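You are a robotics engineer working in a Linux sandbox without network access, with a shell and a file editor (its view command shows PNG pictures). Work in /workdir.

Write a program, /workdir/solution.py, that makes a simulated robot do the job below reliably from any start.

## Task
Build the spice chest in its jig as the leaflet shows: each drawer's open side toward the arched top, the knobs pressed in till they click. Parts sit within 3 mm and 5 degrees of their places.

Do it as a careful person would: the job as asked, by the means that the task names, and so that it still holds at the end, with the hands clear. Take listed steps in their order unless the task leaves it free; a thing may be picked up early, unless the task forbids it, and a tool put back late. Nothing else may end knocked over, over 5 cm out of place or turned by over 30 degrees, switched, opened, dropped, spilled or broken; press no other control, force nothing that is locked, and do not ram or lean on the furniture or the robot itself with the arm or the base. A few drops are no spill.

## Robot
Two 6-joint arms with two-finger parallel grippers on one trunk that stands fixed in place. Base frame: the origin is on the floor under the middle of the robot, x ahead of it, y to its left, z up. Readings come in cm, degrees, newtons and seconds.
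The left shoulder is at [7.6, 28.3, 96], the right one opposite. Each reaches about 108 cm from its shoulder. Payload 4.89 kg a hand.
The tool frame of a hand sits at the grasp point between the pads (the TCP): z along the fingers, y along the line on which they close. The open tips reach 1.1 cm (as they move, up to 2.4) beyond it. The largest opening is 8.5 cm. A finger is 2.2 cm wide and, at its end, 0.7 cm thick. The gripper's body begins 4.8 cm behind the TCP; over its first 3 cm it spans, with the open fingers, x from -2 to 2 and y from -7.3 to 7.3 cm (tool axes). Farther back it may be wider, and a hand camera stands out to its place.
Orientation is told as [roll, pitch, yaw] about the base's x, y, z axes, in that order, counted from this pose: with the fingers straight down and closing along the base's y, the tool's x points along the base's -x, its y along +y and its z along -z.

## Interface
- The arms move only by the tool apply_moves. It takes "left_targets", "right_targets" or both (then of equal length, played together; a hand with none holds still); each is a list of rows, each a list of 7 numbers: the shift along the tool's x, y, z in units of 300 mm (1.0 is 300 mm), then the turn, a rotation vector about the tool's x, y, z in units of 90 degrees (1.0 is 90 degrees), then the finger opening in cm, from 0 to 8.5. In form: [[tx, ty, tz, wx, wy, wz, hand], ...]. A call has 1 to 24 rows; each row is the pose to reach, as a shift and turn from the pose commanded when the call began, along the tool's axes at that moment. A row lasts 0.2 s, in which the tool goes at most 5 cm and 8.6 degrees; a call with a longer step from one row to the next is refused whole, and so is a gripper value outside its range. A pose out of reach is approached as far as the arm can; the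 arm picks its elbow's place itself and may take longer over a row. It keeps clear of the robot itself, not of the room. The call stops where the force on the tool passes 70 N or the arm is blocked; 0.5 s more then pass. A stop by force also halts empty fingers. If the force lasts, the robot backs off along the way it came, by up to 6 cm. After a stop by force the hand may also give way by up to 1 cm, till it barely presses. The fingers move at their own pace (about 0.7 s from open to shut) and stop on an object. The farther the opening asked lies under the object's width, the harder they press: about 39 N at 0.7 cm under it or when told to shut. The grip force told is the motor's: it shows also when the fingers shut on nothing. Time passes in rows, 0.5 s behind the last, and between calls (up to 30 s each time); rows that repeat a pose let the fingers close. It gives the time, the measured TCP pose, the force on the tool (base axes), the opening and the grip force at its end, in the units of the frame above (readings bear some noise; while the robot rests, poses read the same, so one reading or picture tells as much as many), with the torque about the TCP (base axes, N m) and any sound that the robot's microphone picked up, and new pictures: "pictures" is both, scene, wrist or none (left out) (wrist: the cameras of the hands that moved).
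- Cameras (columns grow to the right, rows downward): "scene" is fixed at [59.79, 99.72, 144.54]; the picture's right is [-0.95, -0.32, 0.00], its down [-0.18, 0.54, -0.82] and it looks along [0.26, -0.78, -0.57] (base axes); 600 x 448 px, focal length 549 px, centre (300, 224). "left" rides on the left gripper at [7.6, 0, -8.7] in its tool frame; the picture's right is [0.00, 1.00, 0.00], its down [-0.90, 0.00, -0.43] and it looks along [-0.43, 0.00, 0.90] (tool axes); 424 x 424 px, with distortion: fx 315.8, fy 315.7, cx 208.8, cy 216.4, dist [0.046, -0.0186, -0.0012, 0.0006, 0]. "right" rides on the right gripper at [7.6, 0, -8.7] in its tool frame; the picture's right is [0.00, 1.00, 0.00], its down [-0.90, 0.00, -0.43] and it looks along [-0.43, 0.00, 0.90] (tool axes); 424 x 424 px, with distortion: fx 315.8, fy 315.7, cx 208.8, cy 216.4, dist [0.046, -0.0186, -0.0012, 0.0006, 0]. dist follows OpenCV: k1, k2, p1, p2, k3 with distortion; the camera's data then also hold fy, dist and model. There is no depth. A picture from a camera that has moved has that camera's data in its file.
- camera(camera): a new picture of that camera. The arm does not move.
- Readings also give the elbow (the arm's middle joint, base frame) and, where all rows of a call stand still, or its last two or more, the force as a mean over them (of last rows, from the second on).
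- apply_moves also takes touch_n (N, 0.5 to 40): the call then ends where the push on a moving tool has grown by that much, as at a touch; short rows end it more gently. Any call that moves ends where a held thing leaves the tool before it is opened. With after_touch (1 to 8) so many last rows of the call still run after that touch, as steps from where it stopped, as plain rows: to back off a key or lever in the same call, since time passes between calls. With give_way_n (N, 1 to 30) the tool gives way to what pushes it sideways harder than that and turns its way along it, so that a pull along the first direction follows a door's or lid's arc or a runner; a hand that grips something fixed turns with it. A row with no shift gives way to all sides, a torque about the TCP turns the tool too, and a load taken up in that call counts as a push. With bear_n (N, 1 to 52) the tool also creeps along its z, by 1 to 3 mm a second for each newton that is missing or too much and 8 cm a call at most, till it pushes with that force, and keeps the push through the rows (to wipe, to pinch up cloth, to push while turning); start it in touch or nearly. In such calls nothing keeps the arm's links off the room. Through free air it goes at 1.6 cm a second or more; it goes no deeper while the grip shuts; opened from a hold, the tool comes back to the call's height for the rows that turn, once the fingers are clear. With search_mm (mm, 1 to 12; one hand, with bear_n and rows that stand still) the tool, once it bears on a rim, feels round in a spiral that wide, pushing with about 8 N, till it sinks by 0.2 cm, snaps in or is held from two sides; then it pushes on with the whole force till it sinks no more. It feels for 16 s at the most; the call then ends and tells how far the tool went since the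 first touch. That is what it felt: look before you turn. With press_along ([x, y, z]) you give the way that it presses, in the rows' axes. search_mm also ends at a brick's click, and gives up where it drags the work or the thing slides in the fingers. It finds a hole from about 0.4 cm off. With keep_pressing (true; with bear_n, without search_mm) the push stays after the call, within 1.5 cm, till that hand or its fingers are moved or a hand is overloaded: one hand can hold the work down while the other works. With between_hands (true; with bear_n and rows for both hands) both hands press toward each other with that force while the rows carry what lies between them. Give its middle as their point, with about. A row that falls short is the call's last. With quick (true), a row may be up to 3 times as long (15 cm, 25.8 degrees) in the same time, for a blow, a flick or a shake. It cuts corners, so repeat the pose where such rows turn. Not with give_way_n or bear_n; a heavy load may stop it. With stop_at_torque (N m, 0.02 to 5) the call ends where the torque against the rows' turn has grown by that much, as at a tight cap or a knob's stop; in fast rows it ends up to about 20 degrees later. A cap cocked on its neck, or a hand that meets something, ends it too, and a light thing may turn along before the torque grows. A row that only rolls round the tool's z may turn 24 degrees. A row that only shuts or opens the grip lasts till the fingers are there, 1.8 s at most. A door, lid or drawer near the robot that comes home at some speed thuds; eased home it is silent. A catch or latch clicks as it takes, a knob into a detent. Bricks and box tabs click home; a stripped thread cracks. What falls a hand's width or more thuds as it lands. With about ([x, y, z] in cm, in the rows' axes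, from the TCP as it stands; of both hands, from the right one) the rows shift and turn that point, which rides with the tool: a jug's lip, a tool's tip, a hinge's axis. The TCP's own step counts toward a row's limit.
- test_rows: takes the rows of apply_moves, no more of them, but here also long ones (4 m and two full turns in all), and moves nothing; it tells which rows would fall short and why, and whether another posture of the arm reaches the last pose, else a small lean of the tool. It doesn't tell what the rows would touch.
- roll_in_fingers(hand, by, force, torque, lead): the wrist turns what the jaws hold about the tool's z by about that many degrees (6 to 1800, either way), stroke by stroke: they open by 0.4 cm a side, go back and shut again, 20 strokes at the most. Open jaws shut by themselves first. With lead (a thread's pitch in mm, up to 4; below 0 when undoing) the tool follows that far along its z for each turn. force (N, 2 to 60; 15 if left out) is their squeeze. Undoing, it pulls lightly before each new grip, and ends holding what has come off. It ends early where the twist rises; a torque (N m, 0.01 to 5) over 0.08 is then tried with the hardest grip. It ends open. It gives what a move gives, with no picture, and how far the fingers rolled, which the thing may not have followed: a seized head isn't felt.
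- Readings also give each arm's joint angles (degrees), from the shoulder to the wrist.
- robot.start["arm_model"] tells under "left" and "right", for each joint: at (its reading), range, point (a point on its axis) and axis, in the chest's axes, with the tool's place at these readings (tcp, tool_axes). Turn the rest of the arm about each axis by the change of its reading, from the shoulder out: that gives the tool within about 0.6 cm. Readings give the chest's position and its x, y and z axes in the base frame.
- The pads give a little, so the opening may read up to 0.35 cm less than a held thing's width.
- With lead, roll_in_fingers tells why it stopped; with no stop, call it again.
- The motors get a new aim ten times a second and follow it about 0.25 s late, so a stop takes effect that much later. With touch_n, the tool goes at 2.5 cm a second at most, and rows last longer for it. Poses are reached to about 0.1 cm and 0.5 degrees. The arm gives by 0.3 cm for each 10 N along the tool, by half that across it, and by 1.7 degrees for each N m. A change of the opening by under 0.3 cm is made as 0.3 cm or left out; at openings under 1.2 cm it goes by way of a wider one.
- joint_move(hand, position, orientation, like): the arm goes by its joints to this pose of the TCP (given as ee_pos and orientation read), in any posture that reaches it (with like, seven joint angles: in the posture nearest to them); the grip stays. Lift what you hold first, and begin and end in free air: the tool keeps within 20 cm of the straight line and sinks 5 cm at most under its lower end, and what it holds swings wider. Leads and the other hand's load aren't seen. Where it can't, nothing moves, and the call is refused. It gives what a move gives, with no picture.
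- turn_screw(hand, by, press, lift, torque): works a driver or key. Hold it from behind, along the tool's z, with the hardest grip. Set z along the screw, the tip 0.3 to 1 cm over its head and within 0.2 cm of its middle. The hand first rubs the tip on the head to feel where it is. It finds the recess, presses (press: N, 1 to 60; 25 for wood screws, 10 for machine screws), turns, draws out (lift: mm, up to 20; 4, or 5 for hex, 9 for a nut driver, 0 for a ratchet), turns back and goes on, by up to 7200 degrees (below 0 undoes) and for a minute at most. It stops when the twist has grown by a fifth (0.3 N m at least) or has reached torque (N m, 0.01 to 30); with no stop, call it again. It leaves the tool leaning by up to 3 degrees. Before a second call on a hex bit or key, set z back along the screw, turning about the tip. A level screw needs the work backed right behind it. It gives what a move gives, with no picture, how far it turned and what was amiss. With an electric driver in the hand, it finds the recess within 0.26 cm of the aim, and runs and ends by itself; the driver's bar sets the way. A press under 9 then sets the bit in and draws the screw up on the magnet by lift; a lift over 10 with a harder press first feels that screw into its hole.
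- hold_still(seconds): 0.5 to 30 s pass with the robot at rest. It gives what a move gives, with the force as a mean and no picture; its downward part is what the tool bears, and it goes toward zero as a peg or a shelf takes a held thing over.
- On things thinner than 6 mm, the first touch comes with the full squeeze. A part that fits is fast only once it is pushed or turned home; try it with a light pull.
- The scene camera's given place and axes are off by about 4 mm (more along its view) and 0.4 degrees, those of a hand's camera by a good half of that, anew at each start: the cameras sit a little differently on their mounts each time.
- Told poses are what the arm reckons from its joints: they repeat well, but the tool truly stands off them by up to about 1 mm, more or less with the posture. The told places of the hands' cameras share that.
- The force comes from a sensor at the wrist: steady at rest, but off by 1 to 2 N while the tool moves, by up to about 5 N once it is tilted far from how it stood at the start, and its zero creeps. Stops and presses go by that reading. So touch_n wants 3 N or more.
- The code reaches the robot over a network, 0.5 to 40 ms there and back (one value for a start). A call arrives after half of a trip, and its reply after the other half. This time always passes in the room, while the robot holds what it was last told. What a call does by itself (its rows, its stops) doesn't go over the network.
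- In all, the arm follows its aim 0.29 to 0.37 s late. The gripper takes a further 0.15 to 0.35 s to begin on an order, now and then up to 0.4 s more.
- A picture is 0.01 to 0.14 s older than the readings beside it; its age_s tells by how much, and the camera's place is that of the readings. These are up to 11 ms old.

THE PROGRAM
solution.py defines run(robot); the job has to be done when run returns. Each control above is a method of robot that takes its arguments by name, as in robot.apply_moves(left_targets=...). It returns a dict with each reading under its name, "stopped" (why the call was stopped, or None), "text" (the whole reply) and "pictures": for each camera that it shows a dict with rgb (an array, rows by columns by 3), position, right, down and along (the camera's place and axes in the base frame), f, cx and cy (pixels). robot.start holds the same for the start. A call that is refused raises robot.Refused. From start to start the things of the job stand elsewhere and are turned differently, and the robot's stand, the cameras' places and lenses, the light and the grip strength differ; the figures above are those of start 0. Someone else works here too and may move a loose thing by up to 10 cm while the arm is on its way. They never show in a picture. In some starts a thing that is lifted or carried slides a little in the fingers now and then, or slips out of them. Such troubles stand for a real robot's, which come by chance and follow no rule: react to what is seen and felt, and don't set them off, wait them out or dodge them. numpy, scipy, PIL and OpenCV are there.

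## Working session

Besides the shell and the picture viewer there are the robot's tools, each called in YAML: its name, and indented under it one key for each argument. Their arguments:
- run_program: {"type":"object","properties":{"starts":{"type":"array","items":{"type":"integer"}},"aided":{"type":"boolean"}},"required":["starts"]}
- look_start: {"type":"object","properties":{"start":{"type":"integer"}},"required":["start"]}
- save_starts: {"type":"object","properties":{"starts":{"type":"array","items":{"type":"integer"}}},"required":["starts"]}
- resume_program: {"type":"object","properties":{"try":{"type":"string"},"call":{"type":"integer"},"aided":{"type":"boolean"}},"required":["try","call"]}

Start 0 reads:
time: 0.0
left_ee_pos: [65.81, 35.65, 107.05]
left_orientation: [0.0, 0.0, 0.0]
left_wrist_force: [0.0, 0.0, 0.0]
left_wrist_torque: [0.0, 0.0, 0.0]
left_grip_width: 8.53
left_grip_force: 0.0
left_joint angles: [-6.8, 13.4, 0.0, 85.5, 99.0, 90.0, -6.8]
left_elbow: [15.91, 42.5, 137.3]
right_ee_pos: [54.77, -11.98, 109.13]
right_orientation: [0.1, 0.0, -0.1]
right_wrist_force: [0.0, 0.0, 0.0]
right_wrist_torque: [0.0, 0.0, 0.0]
right_grip_width: 8.53
right_grip_force: 0.0
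right_joint angles: [18.1, 9.1, 0.0, 87.7, 96.8, 89.9, 18.1]
right_elbow: [12.2, -39.3, 137.99]
chest position: [-0.02, 0.0, 95.99]
chest axes: [[1.0, -0.0004, 0.0], [0.0004, 1.0, 0.0], [0.0, 0.0, 1.0]]
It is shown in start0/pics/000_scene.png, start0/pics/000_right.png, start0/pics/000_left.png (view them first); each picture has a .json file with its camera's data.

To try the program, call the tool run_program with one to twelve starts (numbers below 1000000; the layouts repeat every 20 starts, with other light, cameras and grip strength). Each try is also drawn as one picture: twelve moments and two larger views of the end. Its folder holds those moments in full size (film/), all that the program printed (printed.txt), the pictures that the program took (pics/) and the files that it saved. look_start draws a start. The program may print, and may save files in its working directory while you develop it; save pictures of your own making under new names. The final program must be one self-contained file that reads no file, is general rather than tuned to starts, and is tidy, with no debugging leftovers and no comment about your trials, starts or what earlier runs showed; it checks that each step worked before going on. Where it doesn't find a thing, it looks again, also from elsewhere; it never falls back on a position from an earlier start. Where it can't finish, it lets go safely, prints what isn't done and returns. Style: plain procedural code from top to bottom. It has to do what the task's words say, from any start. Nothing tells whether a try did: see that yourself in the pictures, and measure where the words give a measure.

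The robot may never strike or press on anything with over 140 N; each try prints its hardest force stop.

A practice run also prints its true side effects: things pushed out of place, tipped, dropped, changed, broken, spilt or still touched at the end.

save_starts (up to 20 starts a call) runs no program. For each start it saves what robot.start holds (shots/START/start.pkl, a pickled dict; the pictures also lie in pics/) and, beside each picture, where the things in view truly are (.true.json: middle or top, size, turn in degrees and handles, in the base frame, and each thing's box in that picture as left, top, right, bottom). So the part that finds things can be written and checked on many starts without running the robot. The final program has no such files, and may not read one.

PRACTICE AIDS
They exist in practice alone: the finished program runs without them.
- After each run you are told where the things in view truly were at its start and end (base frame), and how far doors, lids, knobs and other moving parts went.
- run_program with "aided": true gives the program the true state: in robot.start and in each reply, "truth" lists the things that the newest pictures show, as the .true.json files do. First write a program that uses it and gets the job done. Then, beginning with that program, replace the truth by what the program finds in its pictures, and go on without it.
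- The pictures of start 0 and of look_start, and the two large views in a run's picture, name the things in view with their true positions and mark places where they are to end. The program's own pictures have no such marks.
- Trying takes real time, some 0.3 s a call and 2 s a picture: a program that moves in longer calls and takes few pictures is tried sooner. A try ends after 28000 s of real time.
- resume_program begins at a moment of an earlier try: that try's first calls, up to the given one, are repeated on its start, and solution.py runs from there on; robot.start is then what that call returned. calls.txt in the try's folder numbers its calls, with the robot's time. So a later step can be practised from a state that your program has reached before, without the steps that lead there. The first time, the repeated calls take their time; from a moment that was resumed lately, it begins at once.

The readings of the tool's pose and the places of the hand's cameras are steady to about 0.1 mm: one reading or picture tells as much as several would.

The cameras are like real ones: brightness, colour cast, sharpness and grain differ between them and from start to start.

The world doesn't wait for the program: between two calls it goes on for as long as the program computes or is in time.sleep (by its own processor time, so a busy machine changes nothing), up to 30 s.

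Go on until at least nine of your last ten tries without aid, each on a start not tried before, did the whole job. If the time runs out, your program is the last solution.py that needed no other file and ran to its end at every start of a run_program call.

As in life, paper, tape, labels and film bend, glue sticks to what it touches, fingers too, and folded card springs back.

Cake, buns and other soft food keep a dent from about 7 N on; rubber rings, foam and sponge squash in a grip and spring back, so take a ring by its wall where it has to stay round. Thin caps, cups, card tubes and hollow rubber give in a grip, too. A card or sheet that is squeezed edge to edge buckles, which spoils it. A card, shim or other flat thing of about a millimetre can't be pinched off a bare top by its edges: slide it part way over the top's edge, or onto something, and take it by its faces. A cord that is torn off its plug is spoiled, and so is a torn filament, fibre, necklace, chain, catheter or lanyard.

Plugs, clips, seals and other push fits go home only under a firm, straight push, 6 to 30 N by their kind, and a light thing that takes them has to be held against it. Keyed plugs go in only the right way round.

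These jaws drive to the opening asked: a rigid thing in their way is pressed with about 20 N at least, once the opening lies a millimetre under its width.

```bash
cd /workdir; ls -laR . | head -50; cat start0/pics/*.json; nproc; free -g; python3 -c "import cv2, numpy, scipy; print(cv2.__version__, numpy.__version__, scipy.__version__)"
```

```text
.:
total 16
drwxr-xr-x  4 agent agent 4096 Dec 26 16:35 .
drwxr-xr-x 22 root  root  4096 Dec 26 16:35 ..
drwxr-xr-x  2 agent agent 4096 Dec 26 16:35 pics
drwxr-xr-x  3 agent agent 4096 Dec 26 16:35 start0

./pics:
total 8
drwxr-xr-x 2 agent agent 4096 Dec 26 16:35 .
drwxr-xr-x 4 agent agent 4096 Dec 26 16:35 ..

./start0:
total 12
drwxr-xr-x 3 agent agent 4096 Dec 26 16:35 .
drwxr-xr-x 4 agent agent 4096 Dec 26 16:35 ..
drwxr-xr-x 2 agent agent 4096 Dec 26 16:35 pics

./start0/pics:
total 1008
drwxr-xr-x 2 agent agent   4096 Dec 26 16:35 .
drwxr-xr-x 3 agent agent   4096 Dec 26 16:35 ..
-rw-r--r-- 1 agent agent    269 Jan  1  1970 000_left.json
-rw-r--r-- 1 agent agent 273592 Jan  1  1970 000_left.png
-rw-r--r-- 1 agent agent    273 Jan  1  1970 000_right.json
-rw-r--r-- 1 agent agent 281680 Jan  1  1970 000_right.png
-rw-r--r-- 1 agent agent    196 Jan  1  1970 000_scene.json
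-rw-r--r-- 1 agent agent 452088 Jan  1  1970 000_scene.png
{"position": [58.27, 35.74, 115.77], "right": [0.0015, 1.0, -0.0001], "down": [0.9028, -0.0013, 0.43], "along": [0.43, -0.0008, -0.9028], "f": 315.8, "cx": 208.8, "cy": 216.4, "fy": 315.7, "dist": [0.046, -0.0186, -0.0012, 0.0006, 0], "model": "radial", "age_s": 0.016}{"position": [47.29, -11.96, 117.91], "right": [0.0027, 1.0, 0.0008], "down": [0.9027, -0.0028, 0.4303], "along": [0.4303, -0.0004, -0.9027], "f": 315.8, "cx": 208.8, "cy": 216.4, "fy": 315.7, "dist": [0.046, -0.0186, -0.0012, 0.0006, 0], "model": "radial", "age_s": 0.041}{"position": [59.79, 99.72, 144.54], "right": [-0.9473, -0.3203, 0.0], "down": [-0.184, 0.5442, -0.8185], "along": [0.2622, -0.7754, -0.5745], "f": 549.4, "cx": 300.0, "cy": 224.0, "age_s": 0.055}2
               total        used        free      shared  buff/cache   available
Mem:               3           0           3           0           0           3
Swap:              0           0           0
4.12.0 2.3.5 1.16.1
```

View /workdir/start0/pics/000_scene.png

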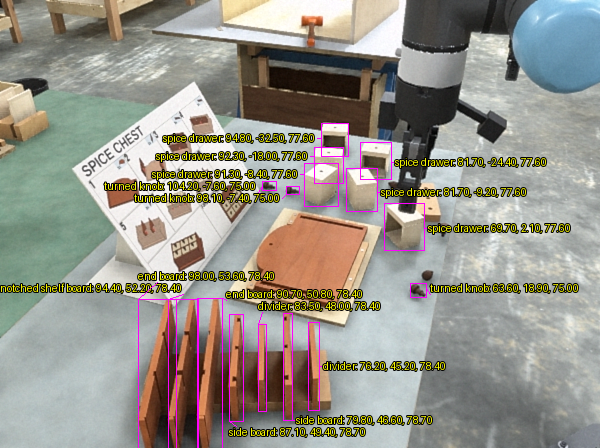

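View /workdir/start0/pics/000_right.png

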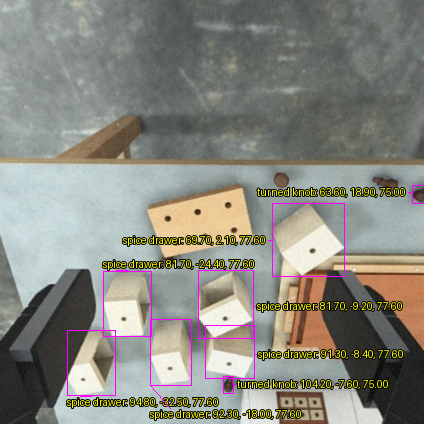

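View /workdir/start0/pics/000_left.png

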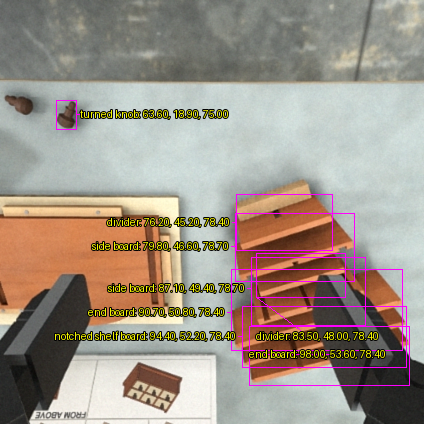

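save_starts:
  starts: [0,1,2,3,4,5,6,7,8,9,10,11,12,13,14,15,16,17,18,19]

```text
shots/0: start.pkl, pics/000_scene.true.json, pics/000_right.true.json, pics/000_left.true.json
shots/1: start.pkl, pics/000_scene.true.json, pics/000_right.true.json, pics/000_left.true.json
shots/2: start.pkl, pics/000_scene.true.json, pics/000_right.true.json, pics/000_left.true.json
shots/3: start.pkl, pics/000_scene.true.json, pics/000_right.true.json, pics/000_left.true.json
shots/4: start.pkl, pics/000_scene.true.json, pics/000_right.true.json, pics/000_left.true.json
shots/5: start.pkl, pics/000_scene.true.json, pics/000_right.true.json, pics/000_left.true.json
shots/6: start.pkl, pics/000_scene.true.json, pics/000_right.true.json, pics/000_left.true.json
shots/7: start.pkl, pics/000_scene.true.json, pics/000_right.true.json, pics/000_left.true.json
shots/8: start.pkl, pics/000_scene.true.json, pics/000_right.true.json, pics/000_left.true.json
shots/9: start.pkl, pics/000_scene.true.json, pics/000_right.true.json, pics/000_left.true.json
shots/10: start.pkl, pics/000_scene.true.json, pics/000_right.true.json, pics/000_left.true.json
shots/11: start.pkl, pics/000_scene.true.json, pics/000_right.true.json, pics/000_left.true.json
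shots/12: start.pkl, pics/000_scene.true.json, pics/000_right.true.json, pics/000_left.true.json
shots/13: start.pkl, pics/000_scene.true.json, pics/000_right.true.json, pics/000_left.true.json
shots/14: start.pkl, pics/000_scene.true.json, pics/000_right.true.json, pics/000_left.true.json
shots/15: start.pkl, pics/000_scene.true.json, pics/000_right.true.json, pics/000_left.true.json
shots/16: start.pkl, pics/000_scene.true.json, pics/000_right.true.json, pics/000_left.true.json
shots/17: start.pkl, pics/000_scene.true.json, pics/000_right.true.json, pics/000_left.true.json
shots/18: start.pkl, pics/000_scene.true.json, pics/000_right.true.json, pics/000_left.true.json
shots/19: start.pkl, pics/000_scene.true.json, pics/000_right.true.json, pics/000_left.true.json
```

```bash
cd /workdir; ls shots/0 shots/0/pics; cat shots/0/pics/000_scene.true.json; echo; python3 -c "
import pickle
s=pickle.load(open('shots/0/start.pkl','rb'))
for k,v in s.items():
    if k=='pictures':
        for c,p in v.items(): print(c,{a:(b if a!='rgb' else b.shape) for a,b in p.items()})
    else: print(k,v)
"
```

```text
shots/0:
pics
start.pkl

shots/0/pics:
000_left.json
000_left.png
000_left.true.json
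000_right.json
000_right.png
000_right.true.json
000_scene.json
000_scene.png
000_scene.true.json
{"time_s": 0.0, "things": [{"name": "divider", "centre": [76.2, 45.2, 78.4], "size": [11.1, 0.8, 7.2], "yaw": -69.0, "tilt": 0, "foot_top_z": [74.8, 82.0], "box": [308, 322, 319, 410]}, {"name": "side board", "centre": [79.8, 46.6, 78.7], "size": [14.2, 1.0, 7.9], "yaw": -69.0, "tilt": 0, "foot_top_z": [74.8, 82.7], "box": [283, 313, 292, 420]}, {"name": "divider", "centre": [83.5, 48.0, 78.4], "size": [11.1, 0.8, 7.2], "yaw": 111.0, "tilt": 0, "foot_top_z": [74.8, 82.0], "box": [258, 324, 266, 411]}, {"name": "side board", "centre": [87.1, 49.4, 78.7], "size": [14.2, 1.0, 7.9], "yaw": 111.0, "tilt": 0, "foot_top_z": [74.8, 82.7], "box": [229, 314, 243, 421]}, {"name": "end board", "centre": [90.7, 50.8, 78.4], "size": [23.2, 1.0, 7.2], "yaw": -69.0, "tilt": 0, "foot_top_z": [74.8, 82.0], "box": [197, 298, 222, 448]}, {"name": "notched shelf board", "centre": [94.4, 52.2, 78.4], "size": [23.2, 0.8, 7.2], "yaw": -69.0, "tilt": 0, "foot_top_z": [74.8, 82.0], "box": [168, 299, 198, 448]}, {"name": "end board", "centre": [98.0, 53.6, 78.4], "size": [23.2, 1.0, 7.2], "yaw": 111.0, "tilt": 0, "foot_top_z": [74.8, 82.0], "box": [138, 299, 176, 448]}, {"name": "spice drawer", "centre": [69.7, 2.1, 77.6], "size": [6.8, 4.8, 7.2], "yaw": -48.0, "tilt": 0, "foot_top_z": [74.0, 81.2], "box": [384, 203, 424, 250]}, {"name": "spice drawer", "centre": [81.7, -9.2, 77.6], "size": [6.8, 4.8, 7.2], "yaw": 122.0, "tilt": 0, "foot_top_z": [74.0, 81.2], "box": [346, 168, 377, 211]}, {"name": "spice drawer", "centre": [94.8, -32.5, 77.6], "size": [6.8, 4.8, 7.2], "yaw": 13.0, "tilt": 0, "foot_top_z": [74.0, 81.2], "box": [321, 123, 348, 156]}, {"name": "spice drawer", "centre": [91.3, -8.4, 77.6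], "size": [6.8, 4.8, 7.2], "yaw": -106.0, "tilt": 0, "foot_top_z": [74.0, 81.2], "box": [304, 163, 338, 206]}, {"name": "spice drawer", "centre": [92.3, -18.0, 77.6], "size": [6.8, 4.8, 7.2], "yaw": -168.0, "tilt": 0, "foot_top_z": [74.0, 81.2], "box": [314, 147, 343, 183]}, {"name": "spice drawer", "centre": [81.7, -24.4, 77.6], "size": [6.8, 4.8, 7.2], "yaw": 4.0, "tilt": 0, "foot_top_z": [74.0, 81.2], "box": [360, 142, 391, 179]}, {"name": "turned knob", "centre": [98.1, -7.4, 75.0], "size": [2.0, 2.0, 3.2], "yaw": 179.0, "tilt": 90, "foot_top_z": [74.0, 76.0], "box": [286, 186, 299, 194]}, {"name": "turned knob", "centre": [63.6, 18.9, 75.0], "size": [2.0, 2.0, 3.2], "yaw": 148.0, "tilt": 90, "foot_top_z": [74.0, 76.0], "box": [410, 283, 426, 297]}, {"name": "turned knob", "centre": [104.2, -7.6, 75.0], "size": [2.0, 2.0, 3.2], "yaw": 173.0, "tilt": 88, "foot_top_z": [73.9, 76.0], "box": [262, 181, 276, 190]}]}
stopped None
text time: 0.0
left_ee_pos: [65.81, 35.65, 107.05]
left_orientation: [0.0, 0.0, 0.0]
left_wrist_force: [0.0, 0.0, 0.0]
left_wrist_torque: [0.0, 0.0, 0.0]
left_grip_width: 8.53
left_grip_force: 0.0
left_joint angles: [-6.8, 13.4, 0.0, 85.5, 99.0, 90.0, -6.8]
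left_elbow: [15.91, 42.5, 137.3]
right_ee_pos: [54.77, -11.98, 109.13]
right_orientation: [0.1, 0.0, -0.1]
right_wrist_force: [0.0, 0.0, 0.0]
right_wrist_torque: [0.0, 0.0, 0.0]
right_grip_width: 8.53
right_grip_force: 0.0
right_joint angles: [18.1, 9.1, 0.0, 87.7, 96.8, 89.9, 18.1]
right_elbow: [12.2, -39.3, 137.99]
chest position: [-0.02, 0.0, 95.99]
chest axes: [[1.0, -0.0004, 0.0], [0.0004, 1.0, 0.0], [0.0, 0.0, 1.0]]
time 0.0
left_ee_pos [65.81, 35.65, 107.05]
left_orientation [0.0, 0.0, 0.0]
left_wrist_force [0.0, 0.0, 0.0]
left_wrist_torque [0.0, 0.0, 0.0]
left_grip_width 8.53
left_grip_force 0.0
left_joint angles [-6.8, 13.4, 0.0, 85.5, 99.0, 90.0, -6.8]
left_elbow [15.91, 42.5, 137.3]
right_ee_pos [54.77, -11.98, 109.13]
right_orientation [0.1, 0.0, -0.1]
right_wrist_force [0.0, 0.0, 0.0]
right_wrist_torque [0.0, 0.0, 0.0]
right_grip_width 8.53
right_grip_force 0.0
right_joint angles [18.1, 9.1, 0.0, 87.7, 96.8, 89.9, 18.1]
right_elbow [12.2, -39.3, 137.99]
chest position [-0.02, 0.0, 95.99]
chest axes [[1.0, -0.0004, 0.0], [0.0004, 1.0, 0.0], [0.0, 0.0, 1.0]]
scene {'position': array([ 59.79,  99.72, 144.54]), 'right': array([-0.9473, -0.3203,  0.    ]), 'down': array([-0.184 ,  0.5442, -0.8185]), 'along': array([ 0.2622, -0.7754, -0.5745]), 'f': 549.4, 'cx': 300.0, 'cy': 224.0, 'age_s': 0.055, 'rgb': (448, 600, 3)}
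right {'position': array([ 47.29, -11.96, 117.91]), 'right': array([2.7e-03, 1.0e+00, 8.0e-04]), 'down': array([ 0.9027, -0.0028,  0.4303]), 'along': array([ 4.303e-01, -4.000e-04, -9.027e-01]), 'f': 315.8, 'cx': 208.8, 'cy': 216.4, 'fy': 315.7, 'dist': array([ 0.046 , -0.0186, -0.0012,  0.0006,  0.    ]), 'model': 'radial', 'age_s': 0.041, 'rgb': (424, 424, 3)}
left {'position': array([ 58.27,  35.74, 115.77]), 'right': array([ 1.5e-03,  1.0e+00, -1.0e-04]), 'down': array([ 0.9028, -0.0013,  0.43  ]), 'along': array([ 4.300e-01, -8.000e-04, -9.028e-01]), 'f': 315.8, 'cx': 208.8, 'cy': 216.4, 'fy': 315.7, 'dist': array([ 0.046 , -0.0186, -0.0012,  0.0006,  0.    ]), 'model': 'radial', 'age_s': 0.016, 'rgb': (424, 424, 3)}
arm_model {'left': {'at': [-6.83, 13.45, 0.0, 85.5, 98.96, 90.01, -6.85], 'range': [[-170.0, 170.0], [-95.0, 112.0], [0.0, 0.0], [2.0, 164.0], [-66.0, 273.0], [-170.0, 170.0], [-175.0, 175.0]], 'point': [[6.0, 42.0, 0.0], [7.64, 28.3, 0.0], [7.64, 28.3, 0.0], [15.9, 42.48, 41.33], [54.35, 47.08, 35.24], [55.86, 34.47, 35.24], [65.79, 35.66, 25.24]], 'axis': [[0.0, 0.0, -1.0], [-0.1189, 0.9929, 0.0], [0.0, 0.0, 0.0], [-0.1189, 0.9929, 0.0], [0.1189, -0.9929, 0.0], [0.9929, 0.1189, 0.0003], [-0.0003, -0.0002, 1.0]], 'slides': [False, False, False, False, False, False, False], 'tcp': [65.79, 35.67, 11.04], 'tool_axes': [[-1.0, 0.0003, -0.0003], [0.0003, 1.0, 0.0002], [0.0003, 0.0002, -1.0]]}, 'right': {'at': [18.08, 9.09, 0.0, 87.68, 96.83, 89.95, 18.15], 'range': [[-170.0, 170.0], [-95.0, 112.0], [0.0, 0.0], [2.0, 164.0], [-66.0, 273.0], [-170.0, 170.0], [-175.0, 175.0]], 'point': [[6.0, -42.0, 0.0], [1.72, -28.88, 0.0], [1.72, -28.88, 0.0], [12.17, -39.25, 41.97], [49.17, -27.17, 37.35], [45.23, -15.09, 37.35], [54.74, -11.98, 27.36]], 'axis': [[0.0, 0.0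, 1.0], [-0.3104, 0.9506, 0.0], [0.0, 0.0, 0.0], [-0.3104, 0.9506, 0.0], [0.3104, -0.9506, 0.0], [-0.9506, -0.3104, -0.0011], [0.0008, 0.0012, -1.0]], 'slides': [False, False, False, False, False, False, False], 'tcp': [54.75, -11.96, 13.15], 'tool_axes': [[-1.0, 0.0011, -0.0008], [0.0011, 1.0, 0.0012], [0.0008, 0.0012, -1.0]]}}
```

```bash
cd /workdir; python3 -c "
from PIL import Image
im=Image.open('shots/0/pics/000_scene.png'); im.resize((1800,1344),Image.LANCZOS).save('/tmp/a.png')
"
```

```text
(no output)
```

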